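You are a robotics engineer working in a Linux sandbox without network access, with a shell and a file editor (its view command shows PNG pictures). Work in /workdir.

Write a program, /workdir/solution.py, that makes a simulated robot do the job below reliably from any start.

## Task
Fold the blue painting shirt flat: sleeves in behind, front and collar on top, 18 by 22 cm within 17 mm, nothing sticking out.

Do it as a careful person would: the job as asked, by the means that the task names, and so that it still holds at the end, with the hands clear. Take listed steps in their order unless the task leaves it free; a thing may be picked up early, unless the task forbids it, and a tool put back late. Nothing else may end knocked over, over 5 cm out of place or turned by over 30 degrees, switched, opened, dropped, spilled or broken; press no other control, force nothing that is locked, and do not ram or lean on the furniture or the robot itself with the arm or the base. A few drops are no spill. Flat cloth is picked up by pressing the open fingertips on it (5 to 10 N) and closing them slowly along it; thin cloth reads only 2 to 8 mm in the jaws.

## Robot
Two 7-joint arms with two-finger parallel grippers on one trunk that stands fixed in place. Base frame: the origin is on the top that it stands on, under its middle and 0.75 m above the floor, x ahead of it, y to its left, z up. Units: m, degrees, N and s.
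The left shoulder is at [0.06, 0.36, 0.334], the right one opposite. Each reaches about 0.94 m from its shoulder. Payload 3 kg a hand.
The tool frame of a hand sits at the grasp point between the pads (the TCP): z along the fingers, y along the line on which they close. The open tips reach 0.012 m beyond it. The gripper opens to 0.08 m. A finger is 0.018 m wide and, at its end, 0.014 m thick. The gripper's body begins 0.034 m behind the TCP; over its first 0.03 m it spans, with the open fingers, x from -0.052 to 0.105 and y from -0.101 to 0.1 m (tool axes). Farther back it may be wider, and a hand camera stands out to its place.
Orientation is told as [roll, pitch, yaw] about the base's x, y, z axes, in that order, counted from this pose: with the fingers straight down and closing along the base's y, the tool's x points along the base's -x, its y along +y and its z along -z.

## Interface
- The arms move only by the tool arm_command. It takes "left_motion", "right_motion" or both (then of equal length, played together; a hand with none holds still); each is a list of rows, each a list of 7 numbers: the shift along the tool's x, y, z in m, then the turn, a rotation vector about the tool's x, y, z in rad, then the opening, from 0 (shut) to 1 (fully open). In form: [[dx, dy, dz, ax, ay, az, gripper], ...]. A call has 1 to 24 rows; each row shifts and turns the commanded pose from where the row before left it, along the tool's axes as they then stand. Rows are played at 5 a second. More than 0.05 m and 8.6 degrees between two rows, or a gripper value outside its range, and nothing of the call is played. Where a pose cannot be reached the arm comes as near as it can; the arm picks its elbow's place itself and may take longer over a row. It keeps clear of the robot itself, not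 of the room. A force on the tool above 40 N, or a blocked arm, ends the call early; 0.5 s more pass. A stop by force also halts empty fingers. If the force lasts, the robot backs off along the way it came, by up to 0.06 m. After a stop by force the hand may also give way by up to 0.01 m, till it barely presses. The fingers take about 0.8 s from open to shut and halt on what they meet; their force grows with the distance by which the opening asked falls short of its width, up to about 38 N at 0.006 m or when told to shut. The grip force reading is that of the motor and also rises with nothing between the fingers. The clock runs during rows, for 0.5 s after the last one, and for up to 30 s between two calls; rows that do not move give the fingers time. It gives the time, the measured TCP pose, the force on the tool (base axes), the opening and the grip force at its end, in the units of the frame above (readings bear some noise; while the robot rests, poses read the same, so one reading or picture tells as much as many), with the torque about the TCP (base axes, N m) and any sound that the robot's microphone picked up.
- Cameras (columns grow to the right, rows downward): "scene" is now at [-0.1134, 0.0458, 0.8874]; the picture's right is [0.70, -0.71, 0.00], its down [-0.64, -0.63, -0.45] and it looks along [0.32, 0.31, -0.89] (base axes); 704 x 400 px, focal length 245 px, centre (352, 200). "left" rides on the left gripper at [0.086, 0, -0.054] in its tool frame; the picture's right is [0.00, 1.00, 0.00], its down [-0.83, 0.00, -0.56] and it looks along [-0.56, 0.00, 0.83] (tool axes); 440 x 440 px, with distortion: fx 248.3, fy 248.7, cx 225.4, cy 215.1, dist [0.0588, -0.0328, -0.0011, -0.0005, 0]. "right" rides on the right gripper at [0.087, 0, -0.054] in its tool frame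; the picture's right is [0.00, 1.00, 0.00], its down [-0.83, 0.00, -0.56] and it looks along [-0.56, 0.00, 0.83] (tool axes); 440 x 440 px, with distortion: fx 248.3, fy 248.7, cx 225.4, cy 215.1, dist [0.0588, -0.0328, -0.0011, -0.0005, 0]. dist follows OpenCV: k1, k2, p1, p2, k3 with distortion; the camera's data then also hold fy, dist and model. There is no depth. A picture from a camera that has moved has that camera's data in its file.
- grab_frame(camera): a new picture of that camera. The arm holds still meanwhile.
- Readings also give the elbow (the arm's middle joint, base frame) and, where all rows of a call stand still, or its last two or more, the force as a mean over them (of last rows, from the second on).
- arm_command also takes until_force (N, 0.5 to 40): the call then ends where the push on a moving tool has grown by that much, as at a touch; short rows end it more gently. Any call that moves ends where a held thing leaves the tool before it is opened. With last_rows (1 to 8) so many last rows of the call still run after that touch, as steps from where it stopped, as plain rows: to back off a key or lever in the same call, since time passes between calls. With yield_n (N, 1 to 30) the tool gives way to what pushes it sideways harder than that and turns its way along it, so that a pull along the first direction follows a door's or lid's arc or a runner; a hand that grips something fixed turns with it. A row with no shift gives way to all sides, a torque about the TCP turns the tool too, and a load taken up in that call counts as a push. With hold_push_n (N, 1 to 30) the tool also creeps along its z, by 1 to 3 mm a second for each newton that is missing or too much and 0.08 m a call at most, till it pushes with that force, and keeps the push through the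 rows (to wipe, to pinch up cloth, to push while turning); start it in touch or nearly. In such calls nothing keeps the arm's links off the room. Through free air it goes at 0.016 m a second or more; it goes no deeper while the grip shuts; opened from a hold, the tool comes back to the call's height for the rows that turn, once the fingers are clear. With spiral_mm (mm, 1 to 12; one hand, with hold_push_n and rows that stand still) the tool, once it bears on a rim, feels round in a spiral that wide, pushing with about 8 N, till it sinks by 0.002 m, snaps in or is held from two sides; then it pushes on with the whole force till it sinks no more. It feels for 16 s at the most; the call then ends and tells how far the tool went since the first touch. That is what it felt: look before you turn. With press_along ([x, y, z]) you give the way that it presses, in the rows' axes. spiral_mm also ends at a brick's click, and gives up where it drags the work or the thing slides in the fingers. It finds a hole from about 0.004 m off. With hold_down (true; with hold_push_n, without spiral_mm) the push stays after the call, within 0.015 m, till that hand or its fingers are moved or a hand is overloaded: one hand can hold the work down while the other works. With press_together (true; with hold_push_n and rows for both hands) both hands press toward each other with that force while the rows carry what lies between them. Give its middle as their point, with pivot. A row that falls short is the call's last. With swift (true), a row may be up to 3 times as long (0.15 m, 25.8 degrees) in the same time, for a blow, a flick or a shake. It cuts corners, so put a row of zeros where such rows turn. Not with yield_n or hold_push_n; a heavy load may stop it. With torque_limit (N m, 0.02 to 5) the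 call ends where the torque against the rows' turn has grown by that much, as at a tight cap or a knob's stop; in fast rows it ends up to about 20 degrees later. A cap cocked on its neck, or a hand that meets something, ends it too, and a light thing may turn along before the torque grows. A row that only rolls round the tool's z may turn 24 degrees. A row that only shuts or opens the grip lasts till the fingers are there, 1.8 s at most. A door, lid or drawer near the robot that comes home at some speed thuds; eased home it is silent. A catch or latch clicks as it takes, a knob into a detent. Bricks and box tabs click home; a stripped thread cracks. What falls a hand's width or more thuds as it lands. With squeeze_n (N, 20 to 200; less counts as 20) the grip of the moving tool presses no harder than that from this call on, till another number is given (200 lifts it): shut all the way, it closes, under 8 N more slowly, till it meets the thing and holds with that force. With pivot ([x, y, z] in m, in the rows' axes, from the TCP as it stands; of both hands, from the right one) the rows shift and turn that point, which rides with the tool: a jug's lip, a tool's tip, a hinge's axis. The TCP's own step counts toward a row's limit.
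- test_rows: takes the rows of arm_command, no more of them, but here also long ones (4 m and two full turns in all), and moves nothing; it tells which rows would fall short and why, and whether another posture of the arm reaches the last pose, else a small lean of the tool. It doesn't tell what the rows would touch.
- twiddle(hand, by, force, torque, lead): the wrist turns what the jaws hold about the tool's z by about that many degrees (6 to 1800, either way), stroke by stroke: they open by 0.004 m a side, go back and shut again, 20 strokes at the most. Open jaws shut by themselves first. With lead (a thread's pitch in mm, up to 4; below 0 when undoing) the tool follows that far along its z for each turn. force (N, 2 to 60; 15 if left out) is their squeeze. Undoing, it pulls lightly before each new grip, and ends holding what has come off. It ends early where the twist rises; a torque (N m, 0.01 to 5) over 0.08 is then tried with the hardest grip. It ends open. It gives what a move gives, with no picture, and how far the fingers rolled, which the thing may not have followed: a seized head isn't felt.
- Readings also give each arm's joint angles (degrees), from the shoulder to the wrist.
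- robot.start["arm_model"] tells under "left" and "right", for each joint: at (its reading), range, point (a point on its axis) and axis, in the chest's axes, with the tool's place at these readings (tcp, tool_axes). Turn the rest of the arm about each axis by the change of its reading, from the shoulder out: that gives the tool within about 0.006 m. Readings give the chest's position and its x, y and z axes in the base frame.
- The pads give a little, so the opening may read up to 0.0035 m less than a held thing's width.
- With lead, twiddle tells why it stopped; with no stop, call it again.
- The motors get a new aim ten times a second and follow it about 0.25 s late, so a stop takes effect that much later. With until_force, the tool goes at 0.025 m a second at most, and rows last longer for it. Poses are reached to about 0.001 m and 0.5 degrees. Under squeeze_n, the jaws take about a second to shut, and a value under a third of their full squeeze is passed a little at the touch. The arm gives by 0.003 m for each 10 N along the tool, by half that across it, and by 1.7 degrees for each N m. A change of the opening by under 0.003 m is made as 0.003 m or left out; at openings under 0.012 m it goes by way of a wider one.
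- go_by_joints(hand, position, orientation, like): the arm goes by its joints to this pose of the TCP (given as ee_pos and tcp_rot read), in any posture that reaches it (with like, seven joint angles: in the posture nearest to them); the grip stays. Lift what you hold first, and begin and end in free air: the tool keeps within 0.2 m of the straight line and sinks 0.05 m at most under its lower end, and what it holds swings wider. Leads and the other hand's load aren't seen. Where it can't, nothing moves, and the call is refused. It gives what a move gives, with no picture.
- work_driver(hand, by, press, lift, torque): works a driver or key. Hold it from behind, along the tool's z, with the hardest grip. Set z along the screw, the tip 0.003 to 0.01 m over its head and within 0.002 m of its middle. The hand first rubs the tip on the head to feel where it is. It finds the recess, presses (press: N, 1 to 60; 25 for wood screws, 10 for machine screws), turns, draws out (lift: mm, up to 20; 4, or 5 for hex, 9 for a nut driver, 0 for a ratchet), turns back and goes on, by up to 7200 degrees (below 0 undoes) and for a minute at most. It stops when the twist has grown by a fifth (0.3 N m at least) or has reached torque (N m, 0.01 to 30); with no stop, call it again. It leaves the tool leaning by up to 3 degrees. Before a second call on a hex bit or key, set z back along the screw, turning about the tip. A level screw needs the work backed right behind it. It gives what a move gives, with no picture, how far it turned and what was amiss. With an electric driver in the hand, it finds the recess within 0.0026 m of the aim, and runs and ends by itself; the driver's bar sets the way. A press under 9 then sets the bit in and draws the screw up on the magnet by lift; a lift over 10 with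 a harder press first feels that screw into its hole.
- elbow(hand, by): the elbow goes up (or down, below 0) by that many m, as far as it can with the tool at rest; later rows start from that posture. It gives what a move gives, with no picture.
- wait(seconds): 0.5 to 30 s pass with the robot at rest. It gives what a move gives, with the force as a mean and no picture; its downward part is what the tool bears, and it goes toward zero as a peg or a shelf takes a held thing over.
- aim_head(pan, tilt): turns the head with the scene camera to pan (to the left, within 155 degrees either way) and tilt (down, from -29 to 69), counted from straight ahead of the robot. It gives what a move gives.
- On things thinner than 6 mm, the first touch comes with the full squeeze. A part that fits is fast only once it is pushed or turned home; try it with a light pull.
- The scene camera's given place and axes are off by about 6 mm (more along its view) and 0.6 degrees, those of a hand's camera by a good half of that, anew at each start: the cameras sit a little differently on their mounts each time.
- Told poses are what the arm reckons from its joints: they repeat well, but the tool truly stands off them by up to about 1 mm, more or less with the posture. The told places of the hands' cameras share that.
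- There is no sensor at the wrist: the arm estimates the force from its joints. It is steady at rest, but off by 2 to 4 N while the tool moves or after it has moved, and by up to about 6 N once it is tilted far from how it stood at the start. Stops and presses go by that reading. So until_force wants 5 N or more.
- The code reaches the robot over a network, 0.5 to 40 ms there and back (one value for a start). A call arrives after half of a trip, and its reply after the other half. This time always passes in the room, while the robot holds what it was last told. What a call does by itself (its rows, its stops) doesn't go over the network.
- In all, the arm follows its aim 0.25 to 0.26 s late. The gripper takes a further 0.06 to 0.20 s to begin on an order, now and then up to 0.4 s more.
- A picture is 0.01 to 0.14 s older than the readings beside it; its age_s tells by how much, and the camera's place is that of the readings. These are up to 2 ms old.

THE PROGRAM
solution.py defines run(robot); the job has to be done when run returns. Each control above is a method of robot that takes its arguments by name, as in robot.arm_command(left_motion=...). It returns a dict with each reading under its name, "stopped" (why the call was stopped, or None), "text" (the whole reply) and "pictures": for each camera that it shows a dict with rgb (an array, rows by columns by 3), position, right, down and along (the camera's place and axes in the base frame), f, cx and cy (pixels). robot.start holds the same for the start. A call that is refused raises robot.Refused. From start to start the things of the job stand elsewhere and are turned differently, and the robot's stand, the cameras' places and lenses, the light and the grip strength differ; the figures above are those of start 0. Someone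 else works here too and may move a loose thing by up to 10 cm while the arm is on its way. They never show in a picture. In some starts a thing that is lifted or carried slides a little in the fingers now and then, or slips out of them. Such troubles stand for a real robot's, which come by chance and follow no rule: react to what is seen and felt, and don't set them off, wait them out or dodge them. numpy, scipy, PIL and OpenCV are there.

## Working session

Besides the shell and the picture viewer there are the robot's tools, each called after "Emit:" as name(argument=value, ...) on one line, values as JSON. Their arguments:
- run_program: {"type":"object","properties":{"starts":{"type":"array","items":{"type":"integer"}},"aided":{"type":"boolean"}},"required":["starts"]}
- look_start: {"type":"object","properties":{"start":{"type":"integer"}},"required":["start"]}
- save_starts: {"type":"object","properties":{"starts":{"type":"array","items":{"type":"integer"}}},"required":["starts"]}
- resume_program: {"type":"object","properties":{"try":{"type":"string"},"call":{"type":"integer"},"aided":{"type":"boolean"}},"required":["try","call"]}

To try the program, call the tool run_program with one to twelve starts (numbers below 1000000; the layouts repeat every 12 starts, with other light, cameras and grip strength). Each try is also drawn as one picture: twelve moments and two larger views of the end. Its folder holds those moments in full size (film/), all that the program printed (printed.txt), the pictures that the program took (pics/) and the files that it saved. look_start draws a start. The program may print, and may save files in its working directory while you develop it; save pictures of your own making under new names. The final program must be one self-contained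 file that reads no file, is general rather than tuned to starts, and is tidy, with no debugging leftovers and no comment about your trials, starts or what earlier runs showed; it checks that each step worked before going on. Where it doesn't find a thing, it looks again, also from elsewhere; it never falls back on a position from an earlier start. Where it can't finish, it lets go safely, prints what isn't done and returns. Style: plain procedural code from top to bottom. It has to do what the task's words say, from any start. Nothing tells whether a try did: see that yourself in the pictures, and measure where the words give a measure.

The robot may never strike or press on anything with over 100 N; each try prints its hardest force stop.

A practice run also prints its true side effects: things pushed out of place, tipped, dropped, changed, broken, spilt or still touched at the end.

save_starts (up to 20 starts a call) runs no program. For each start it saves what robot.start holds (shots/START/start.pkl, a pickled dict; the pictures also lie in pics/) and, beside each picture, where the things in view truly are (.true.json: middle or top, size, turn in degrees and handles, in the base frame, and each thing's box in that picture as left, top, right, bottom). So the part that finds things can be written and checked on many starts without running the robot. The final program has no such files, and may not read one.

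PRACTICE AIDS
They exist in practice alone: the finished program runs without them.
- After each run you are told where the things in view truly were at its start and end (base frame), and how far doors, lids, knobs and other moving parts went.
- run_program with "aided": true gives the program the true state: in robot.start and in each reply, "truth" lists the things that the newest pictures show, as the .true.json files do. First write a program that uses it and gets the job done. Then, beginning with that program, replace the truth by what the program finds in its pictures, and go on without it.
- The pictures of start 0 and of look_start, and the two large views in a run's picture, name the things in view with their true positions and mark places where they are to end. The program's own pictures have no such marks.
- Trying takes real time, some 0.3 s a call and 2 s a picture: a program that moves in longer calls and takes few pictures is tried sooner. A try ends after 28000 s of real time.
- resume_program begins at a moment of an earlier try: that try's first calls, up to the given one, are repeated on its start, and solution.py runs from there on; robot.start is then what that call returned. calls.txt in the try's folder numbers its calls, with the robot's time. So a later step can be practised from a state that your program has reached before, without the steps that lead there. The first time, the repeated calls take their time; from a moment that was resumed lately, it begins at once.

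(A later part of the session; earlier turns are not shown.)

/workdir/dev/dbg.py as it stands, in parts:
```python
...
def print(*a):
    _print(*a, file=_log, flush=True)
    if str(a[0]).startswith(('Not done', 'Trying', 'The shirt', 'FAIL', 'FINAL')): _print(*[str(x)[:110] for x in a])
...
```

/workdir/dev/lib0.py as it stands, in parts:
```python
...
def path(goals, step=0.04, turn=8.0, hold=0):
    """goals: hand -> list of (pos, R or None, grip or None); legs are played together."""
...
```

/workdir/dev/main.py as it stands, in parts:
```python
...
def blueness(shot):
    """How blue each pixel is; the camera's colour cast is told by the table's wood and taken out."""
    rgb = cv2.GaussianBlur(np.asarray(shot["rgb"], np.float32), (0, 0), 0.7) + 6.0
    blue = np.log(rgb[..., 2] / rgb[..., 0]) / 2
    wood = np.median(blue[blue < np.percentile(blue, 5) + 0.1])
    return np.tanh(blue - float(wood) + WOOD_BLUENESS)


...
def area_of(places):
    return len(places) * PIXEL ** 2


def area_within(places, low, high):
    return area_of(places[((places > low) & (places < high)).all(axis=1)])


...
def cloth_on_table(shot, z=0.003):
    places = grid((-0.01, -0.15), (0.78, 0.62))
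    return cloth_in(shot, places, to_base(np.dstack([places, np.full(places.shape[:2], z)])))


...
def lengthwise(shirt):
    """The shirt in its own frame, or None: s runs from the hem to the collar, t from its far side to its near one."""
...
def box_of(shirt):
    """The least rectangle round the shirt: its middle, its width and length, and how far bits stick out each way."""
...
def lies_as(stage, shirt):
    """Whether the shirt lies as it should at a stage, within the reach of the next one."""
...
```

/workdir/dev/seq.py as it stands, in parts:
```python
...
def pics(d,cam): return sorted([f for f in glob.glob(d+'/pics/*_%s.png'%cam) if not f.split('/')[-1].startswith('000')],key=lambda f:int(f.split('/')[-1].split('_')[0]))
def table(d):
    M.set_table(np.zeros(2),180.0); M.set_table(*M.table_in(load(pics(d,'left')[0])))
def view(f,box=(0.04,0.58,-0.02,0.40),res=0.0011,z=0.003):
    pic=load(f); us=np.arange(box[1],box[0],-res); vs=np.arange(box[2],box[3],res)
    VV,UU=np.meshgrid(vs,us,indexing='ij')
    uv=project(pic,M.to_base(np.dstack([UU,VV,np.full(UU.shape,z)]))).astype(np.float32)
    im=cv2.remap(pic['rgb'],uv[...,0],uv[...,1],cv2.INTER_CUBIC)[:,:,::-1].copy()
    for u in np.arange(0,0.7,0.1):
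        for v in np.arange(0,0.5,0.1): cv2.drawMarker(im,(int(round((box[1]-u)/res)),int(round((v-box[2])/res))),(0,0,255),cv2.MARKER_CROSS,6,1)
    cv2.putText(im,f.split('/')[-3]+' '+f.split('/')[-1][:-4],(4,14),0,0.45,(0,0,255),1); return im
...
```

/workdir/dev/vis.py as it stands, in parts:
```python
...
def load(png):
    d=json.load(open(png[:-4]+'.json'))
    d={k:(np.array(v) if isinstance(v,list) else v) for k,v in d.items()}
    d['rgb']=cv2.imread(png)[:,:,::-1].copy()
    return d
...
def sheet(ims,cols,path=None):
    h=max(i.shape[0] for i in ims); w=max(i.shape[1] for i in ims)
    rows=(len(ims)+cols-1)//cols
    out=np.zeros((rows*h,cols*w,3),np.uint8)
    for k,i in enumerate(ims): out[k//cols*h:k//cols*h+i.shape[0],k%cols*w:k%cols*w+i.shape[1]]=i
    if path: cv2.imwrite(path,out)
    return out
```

View /workdir/pics/m1.png

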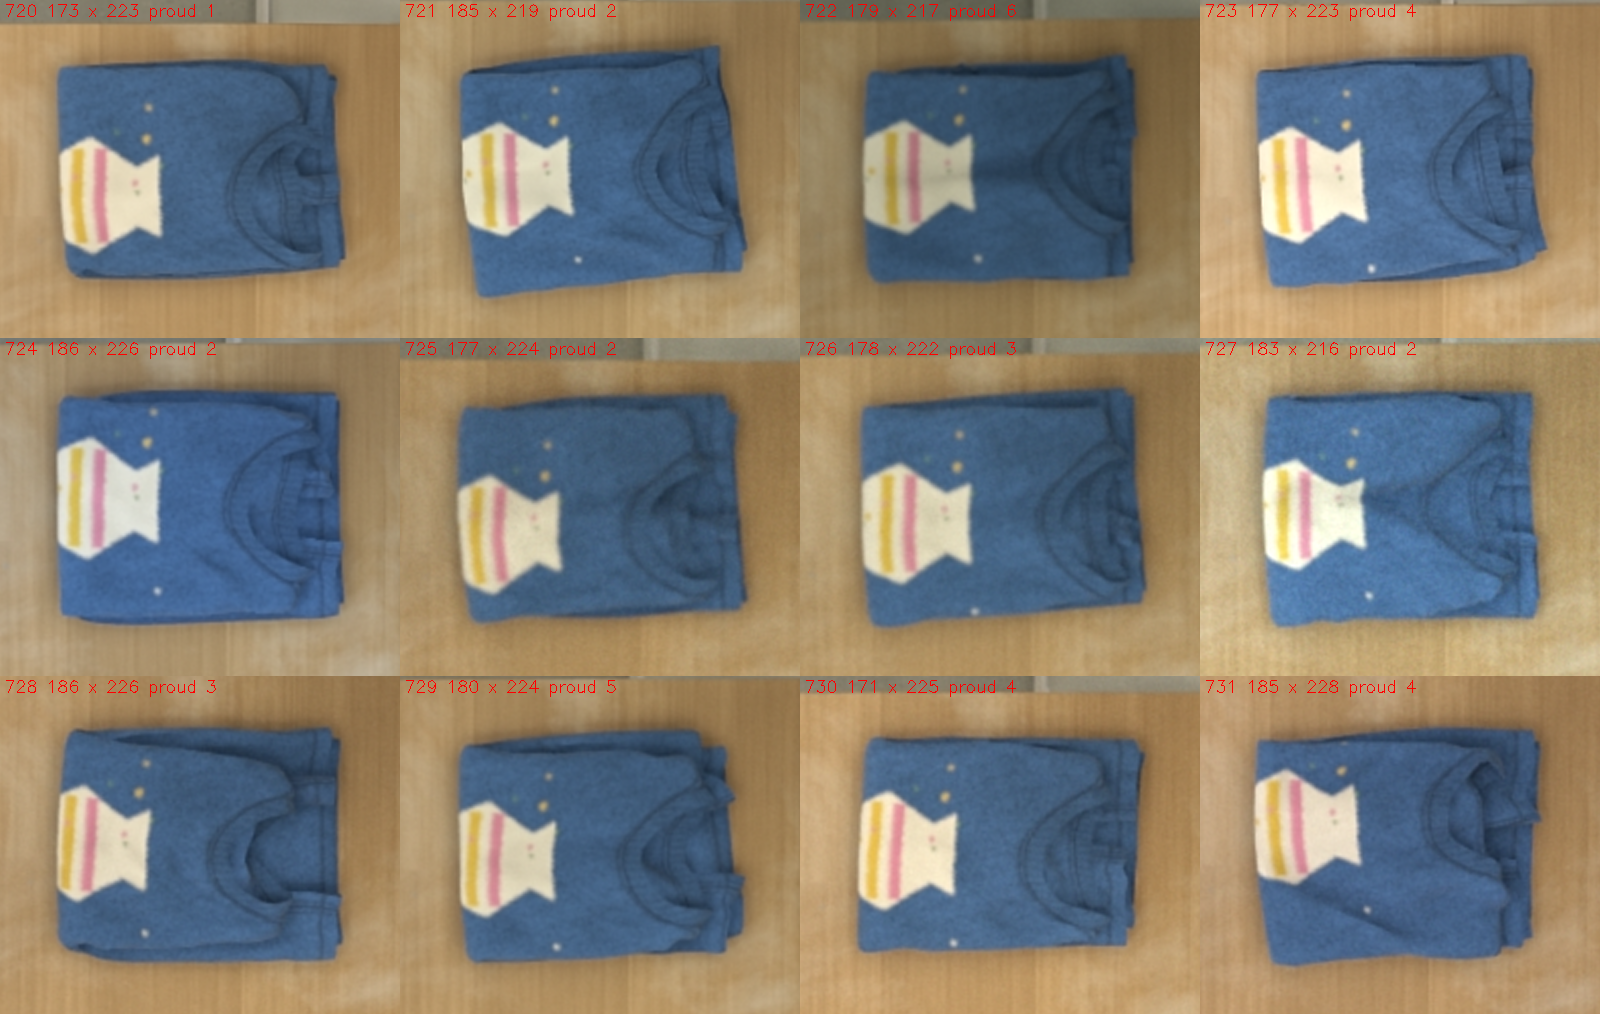

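```bash
cd /workdir; cat > dev/why2.py <<'EOF'
import sys,glob; sys.path.insert(0,'/workdir/dev')
import numpy as np, main as M, seq
from vis import load
for s in sys.argv[2].split(','):
    d=f'/workdir/runs/{sys.argv[1]}_start{s}'; seq.table(d); print('==',s)
    line=[]
    for k,f in enumerate(seq.pics(d,'left')):
        p=load(f); h=p['position'][2]
        if h<0.4: continue
        n=f.split('/')[-1].split('_')[0]
        close=abs(h-0.42)<0.01
        sh=M.cloth_on_table(p,0.012 if close else 0.003)
        if not sh: continue
        if close:
            mid,size,proud=M.box_of(sh)
            line.append('\n  [%d]%s CLOSE %.0fx%.0f proud %.0f,%.0f fill %.2f pale %.4f\n'%(k,n,*(1000*(size-M.OUTLINE_BLUR)),*(1000*np.array(proud)),M.area_of(sh['inside'])/size.prod(),M.area_within(sh['pale'],mid-(0.1,0.07),mid+(0.1,0.07))))
        else:
            try: st=[t for t in (1,2,3) if M.lies_as(t,sh)]; l=M.lengthwise(sh)
            except RuntimeError: st=[]; l=None
            line.append('[%d]%s a%.3f%s%s'%(k,n,M.area_of(sh['inside']),' S%d'%st[0] if st else '',' w%.0f l%.0f'%(1000*l['width'],1000*l['length']) if l else ''))
    print(' | '.join(line))
EOF
python dev/why2.py 065 726,727,728
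```

```text
== 726
[0]005 a0.033 | [1]009 a0.032 | [3]049 a0.051 | [4]070 a0.061 | [6]093 a0.064 | [8]129 a0.054 | [10]164 a0.055 | [12]197 a0.052 | [14]231 a0.058 | [16]265 a0.059 | [18]305 a0.057 | [20]343 a0.045 | [21]360 a0.073 | [23]393 a0.063 | [24]409 a0.144 S1 w324 l438 | [25]423 a0.115 S2 w253 l435 | [26]437 a0.074 S3 w174 l445 | [27]449 a0.032 | 
  [28]478 CLOSE 176x221 proud 3,3 fill 0.80 pale 0.0054
 | [29]481 a0.033 | 
  [30]483 CLOSE 176x221 proud 3,4 fill 0.80 pale 0.0054

== 727
[0]005 a0.031 | [1]009 a0.030 | [3]069 a0.018 | [5]076 a0.018 | [7]113 a0.043 | [9]167 a0.048 | [11]201 a0.053 | [13]213 a0.054 | [15]246 a0.055 | [17]264 a0.038 w136 l286 | [19]301 a0.055 | [21]351 a0.043 w92 l445 | [23]411 a0.042 w184 l269 | [25]443 a0.067 | [27]475 a0.052 | [29]524 a0.052 | [31]572 a0.056 | [33]620 a0.048 | [35]652 a0.046 | [37]683 a0.063 | [39]730 a0.052 | [41]744 a0.052 | [43]792 a0.056 | [45]824 a0.032 w124 l281 | [47]871 a0.048 w126 l419 | [49]902 a0.042 | [51]921 a0.032 | [53]953 a0.043 | [55]984 a0.056 | [57]1015 a0.046 | [59]1021 a0.046 | [61]1052 a0.061 | [63]1099 a0.048 w138 l389 | [65]1130 a0.046 w126 l399 | [66]1146 a0.137 S1 w315 l425 | [67]1159 a0.108 S2 w247 l427 | [68]1173 a0.076 S3 w181 l433 | [69]1185 a0.033 | 
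  [70]1213 CLOSE 182x214 proud 2,1 fill 0.84 pale 0.0044
 | [71]1215 a0.034 | 
  [72]1217 CLOSE 181x214 proud 2,1 fill 0.84 pale 0.0045

== 728
[0]005 a0.031 | [1]009 a0.030 | [3]049 a0.065 | [4]071 a0.135 S1 w316 l419 | [5]087 a0.106 S2 w241 l430 | [6]104 a0.105 S2 w239 l433 | [7]120 a0.076 S3 w180 l435 | [8]134 a0.075 S3 w182 l434 | [9]148 a0.075 S3 w181 l433 | [10]162 a0.036 w179 l225 | 
  [11]193 CLOSE 183x227 proud 2,3 fill 0.85 pale 0.0029
 | [12]195 a0.037 w182 l230 | 
  [13]197 CLOSE 183x228 proud 2,3 fill 0.85 pale 0.0029
 | 
  [14]227 CLOSE 184x228 proud 2,2 fill 0.86 pale 0.0029
 | [15]229 a0.038 w183 l231 | 
  [16]231 CLOSE 184x228 proud 2,3 fill 0.86 pale 0.0029
 | 
  [17]261 CLOSE 185x226 proud 2,3 fill 0.86 pale 0.0029
 | [18]264 a0.038 w183 l231 | 
  [19]266 CLOSE 184x227 proud 1,3 fill 0.86 pale 0.0029
 | 
  [20]295 CLOSE 185x227 proud 2,3 fill 0.86 pale 0.0029
 | [21]297 a0.038 w183 l232 | 
  [22]300 CLOSE 185x228 proud 2,2 fill 0.86 pale 0.0029
 | [24]338 a0.070 | [26]370 a0.049 | [28]413 a0.072 | [30]461 a0.070 | [32]503 a0.061 | [34]535 a0.062 | [36]583 a0.036 w108 l443 | [38]593 a0.037 | [40]603 a0.038 | [42]635 a0.060 | [44]645 a0.060 | [46]655 a0.060 | [48]666 a0.060 | [50]734 a0.067 | [52]765 a0.051 | [54]812 a0.057 | [56]843 a0.052 | [57]859 a0.136 S1 w311 l425 | [58]861 a0.136 S1 w311 l425 | [59]863 a0.136 S1 w310 l424 | [60]877 a0.103 S2 w236 l416 | [61]890 a0.103 S2 w234 l419 | [62]903 a0.102 S2 w232 l421 | [63]917 a0.071 S3 w175 l425 | [64]929 a0.034 | 
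  [65]958 CLOSE 182x226 proud 2,7 fill 0.83 pale 0.0034
 | [66]960 a0.036 | 
  [67]962 CLOSE 181x228 proud 2,5 fill 0.82 pale 0.0033
 | 
  [68]990 CLOSE 182x227 proud 1,6 fill 0.83 pale 0.0034
 | [69]992 a0.036 | 
  [70]994 CLOSE 182x227 proud 1,7 fill 0.83 pale 0.0035
 | 
  [71]1023 CLOSE 182x227 proud 1,6 fill 0.83 pale 0.0034
 | [72]1025 a0.036 w179 l225 | 
  [73]1027 CLOSE 182x226 proud 1,6 fill 0.83 pale 0.0034
 | 
  [74]1055 CLOSE 182x227 proud 2,6 fill 0.83 pale 0.0035
 | [75]1057 a0.036 | 
  [76]1059 CLOSE 183x226 proud 1,6 fill 0.83 pale 0.0034
 | [78]1091 a0.044 | [80]1122 a0.054 | [82]1169 a0.054 | [84]1216 a0.054 | [85]1232 a0.130 S1 w309 l419 | [86]1245 a0.104 S2 w242 l425 | [87]1258 a0.074 S3 w183 l432 | [88]1271 a0.073 S3 w184 l426 | [89]1283 a0.073 S3 w184 l428 | [90]1295 a0.035 | 
  [91]1324 CLOSE 184x224 proud 1,4 fill 0.85 pale 0.0038
 | [92]1326 a0.037 | 
  [93]1328 CLOSE 184x223 proud 1,3 fill 0.85 pale 0.0038
```

```bash
cd /workdir && cat > dev/pick.py <<'EOF'
import sys; sys.path.insert(0,'/workdir/dev')
import seq
from vis import sheet
ims=[]
for a in sys.argv[2:]:
    s,ks=a.split(':'); d=f'/workdir/runs/{sys.argv[1]}_start{s}'; seq.table(d); fs=seq.pics(d,'left')
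    ims+=[seq.view(fs[int(k)],(0.02,0.62,-0.03,0.36),0.0015) for k in ks.split(',')]
sheet(ims,4,'/workdir/pics/m1.png')
EOF
python dev/pick.py 065 728:7,9,10,13,62,63,64,67 726:1,3,4,6 727:1,3,7,9,11,13,15,19
```

```text
(no output)
```

View /workdir/pics/m1.png

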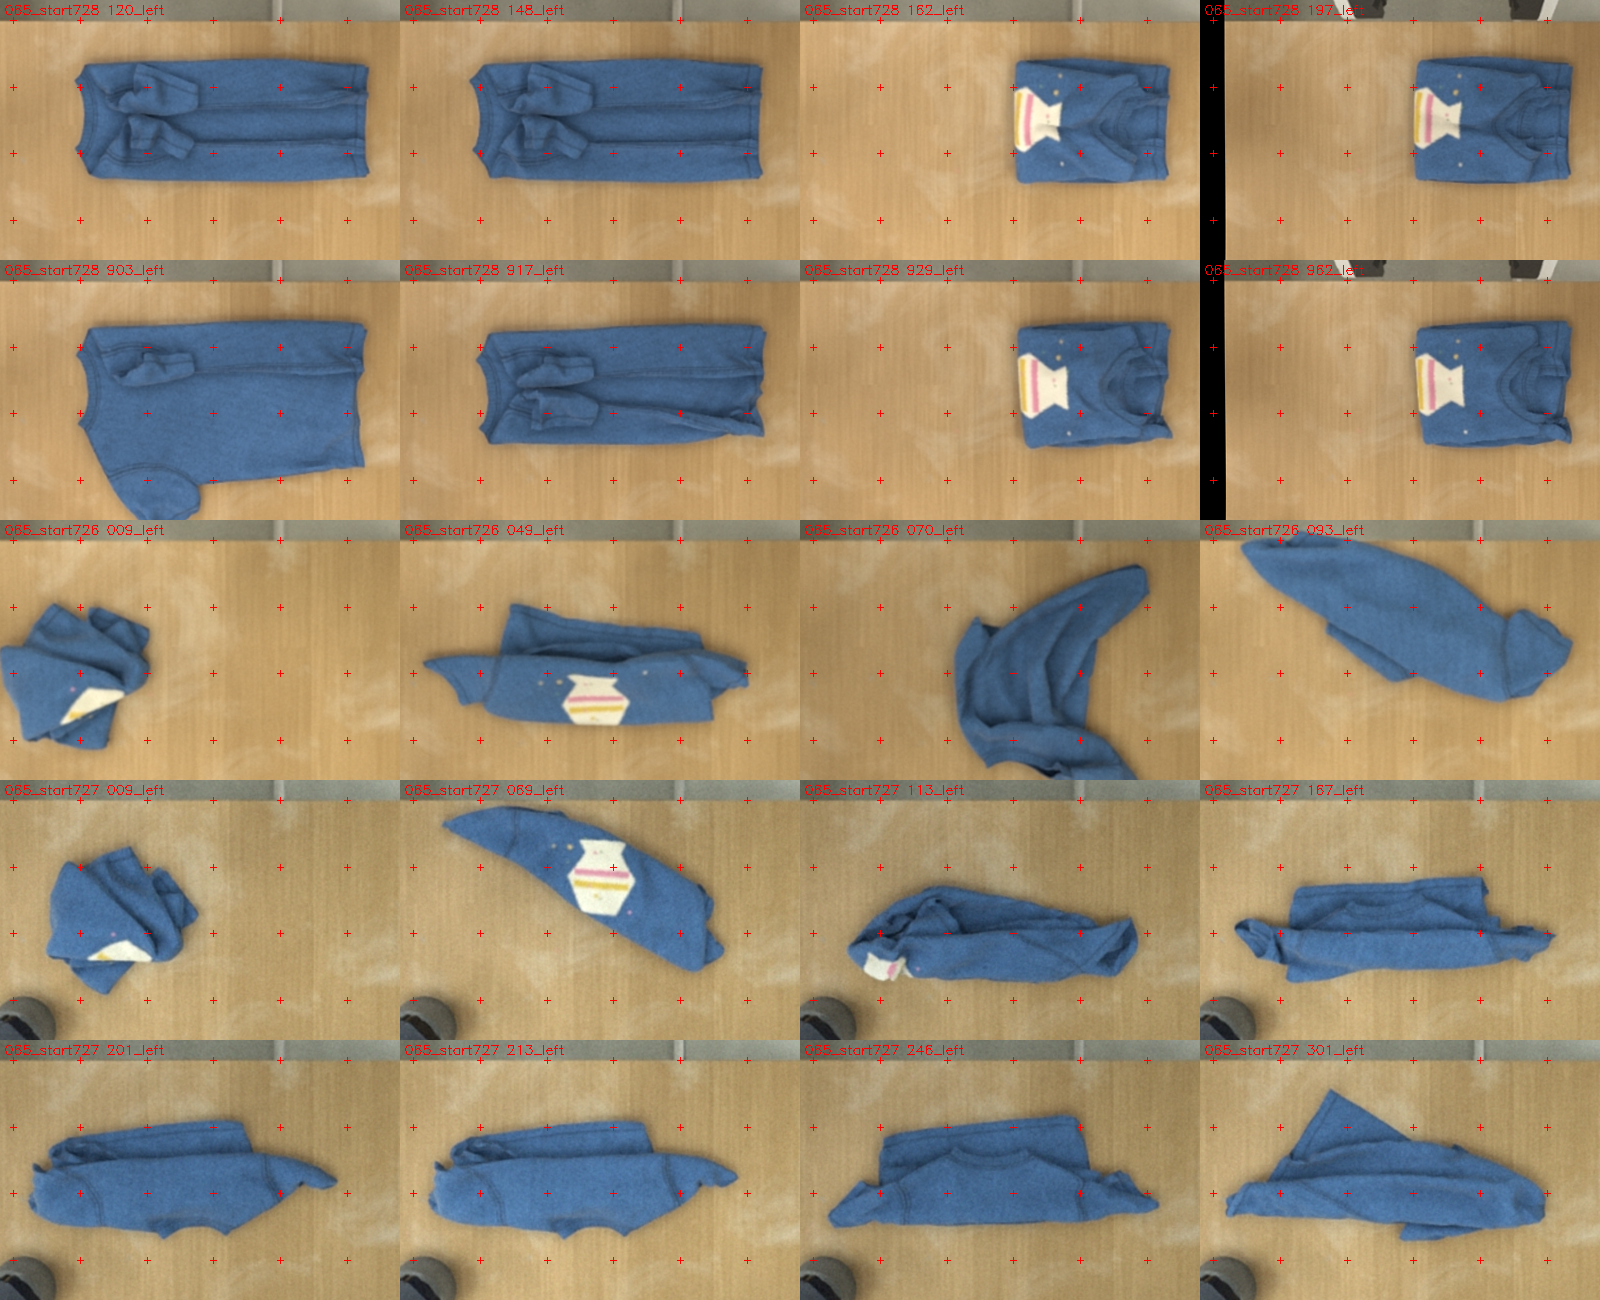

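```bash
cd /workdir && cat > dev/sc.py <<'EOF'
import sys; sys.path.insert(0,'/workdir/dev')
import numpy as np, cv2, seq, main as M
from vis import load, sheet
d=f'/workdir/runs/{sys.argv[1]}_start{sys.argv[2]}'; ims=[]
for f in seq.pics(d,'scene')[1:]:
    p=load(f); im=p['rgb'][:,:,::-1].copy(); b=M.blueness(p)
    cs=cv2.findContours((b>0.06).astype(np.uint8),cv2.RETR_LIST,cv2.CHAIN_APPROX_NONE)[0]
    cv2.drawContours(im,[c for c in cs if len(c)>25],-1,(0,255,0),1)
    im=im[40:260,220:484].copy(); cv2.putText(im,f.split('/')[-1].split('_')[0],(4,16),0,0.55,(0,0,255),2); ims.append(im)
print(len(ims)); sheet(ims[:42],7,'/workdir/pics/m1.png')
EOF
python dev/sc.py 065 727
```

```text
29
```

View /workdir/pics/m1.png

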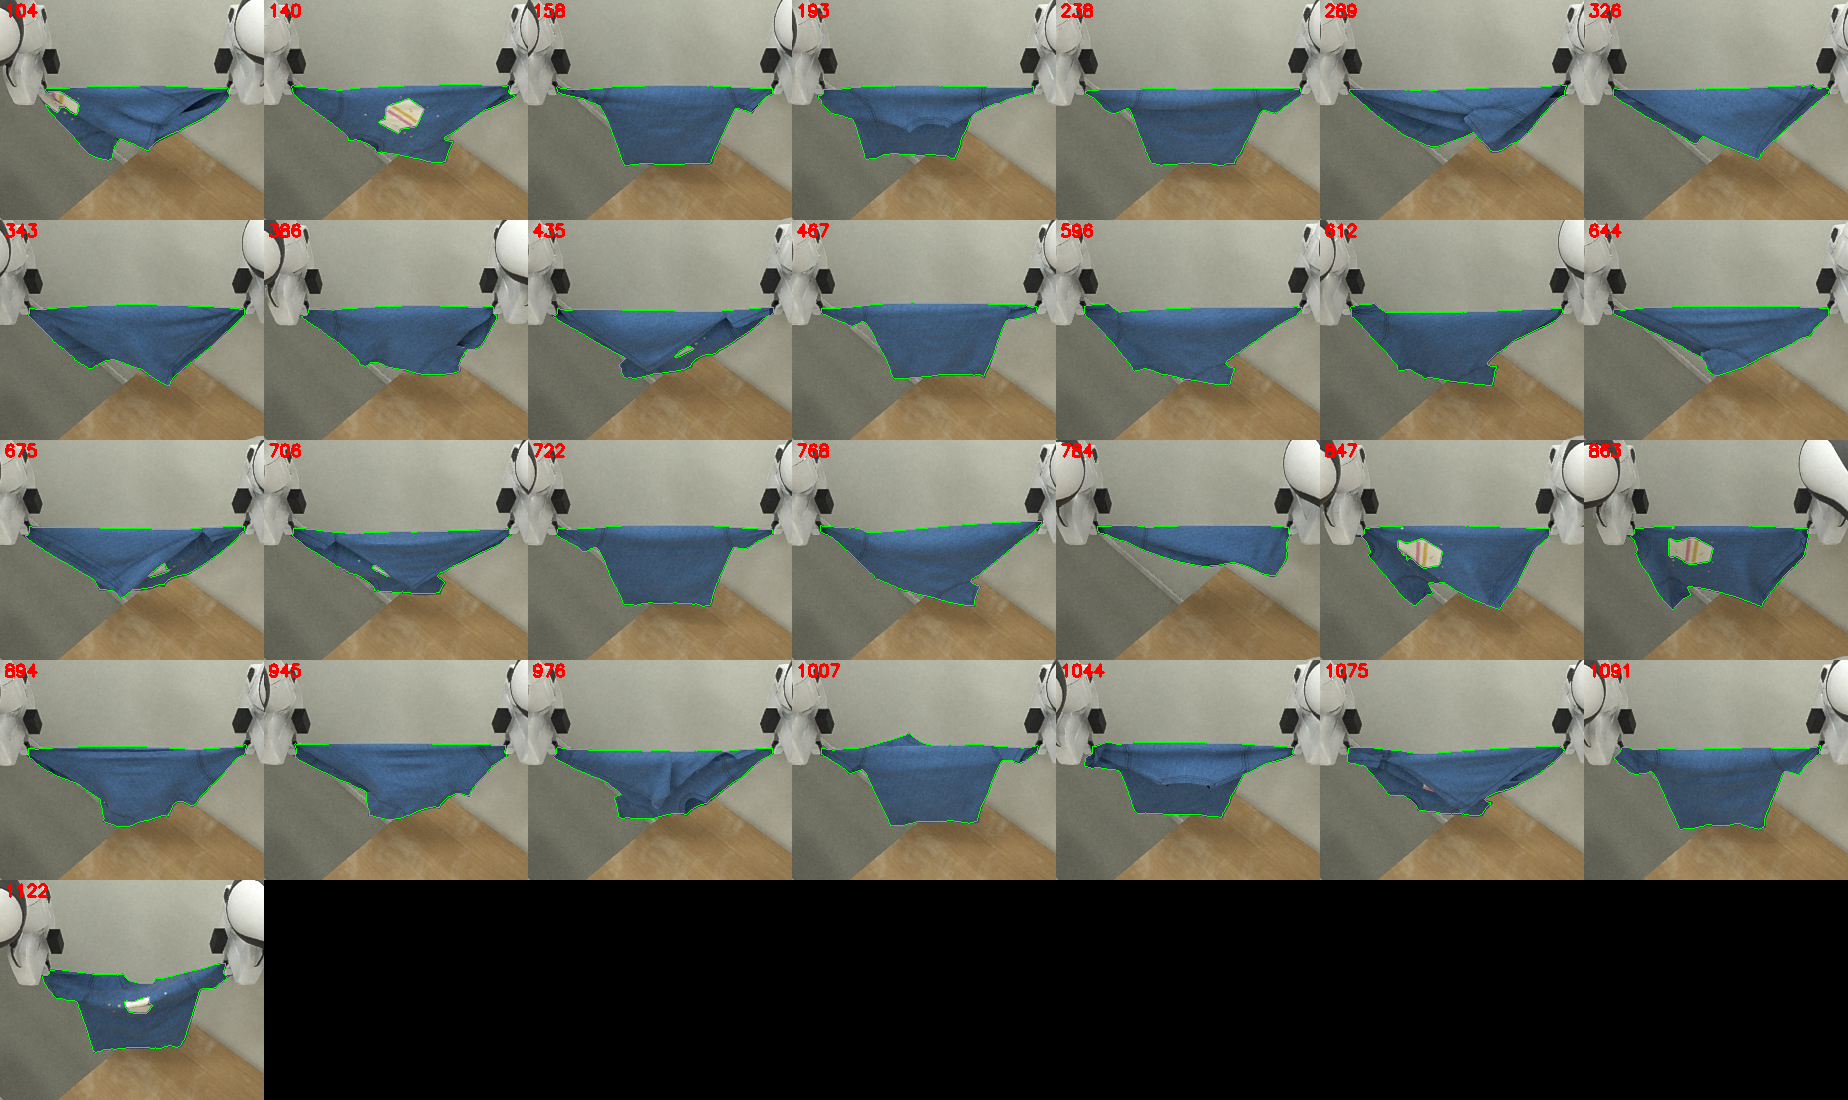

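```bash
cd /workdir && md5sum solution.py runs/065_start720/solution.py runs/065_start731/solution.py && grep -n -E "^import|^from|truth|open\(" solution.py; cat runs/065_*/printed.txt | sed 's/stopped in row.*left the tool.*/held thing left the tool/' | sort | uniq -c
```

```text
99c8a2fcb51670f0b70caad89d0cd3cd  solution.py
99c8a2fcb51670f0b70caad89d0cd3cd  runs/065_start720/solution.py
99c8a2fcb51670f0b70caad89d0cd3cd  runs/065_start731/solution.py
12:from contextlib import suppress
14:import cv2
15:import numpy as np
16:from scipy.spatial.transform import Rotation
     12 The shirt is folded.
      3 Trying again: a move was stopped: held thing left the tool
      1 Trying again: a tip of the shirt is out of reach
      1 Trying again: it found no way there; nothing moved
      3 Trying again: the near side could not be picked up
      2 Trying again: the shirt slipped out of the fingers
      2 Trying again: the shirt's far end could not be picked up
      2 Trying again: the shirt's far end leaves no room between the arms
      6 Trying again: the shoulders could not be picked up
```

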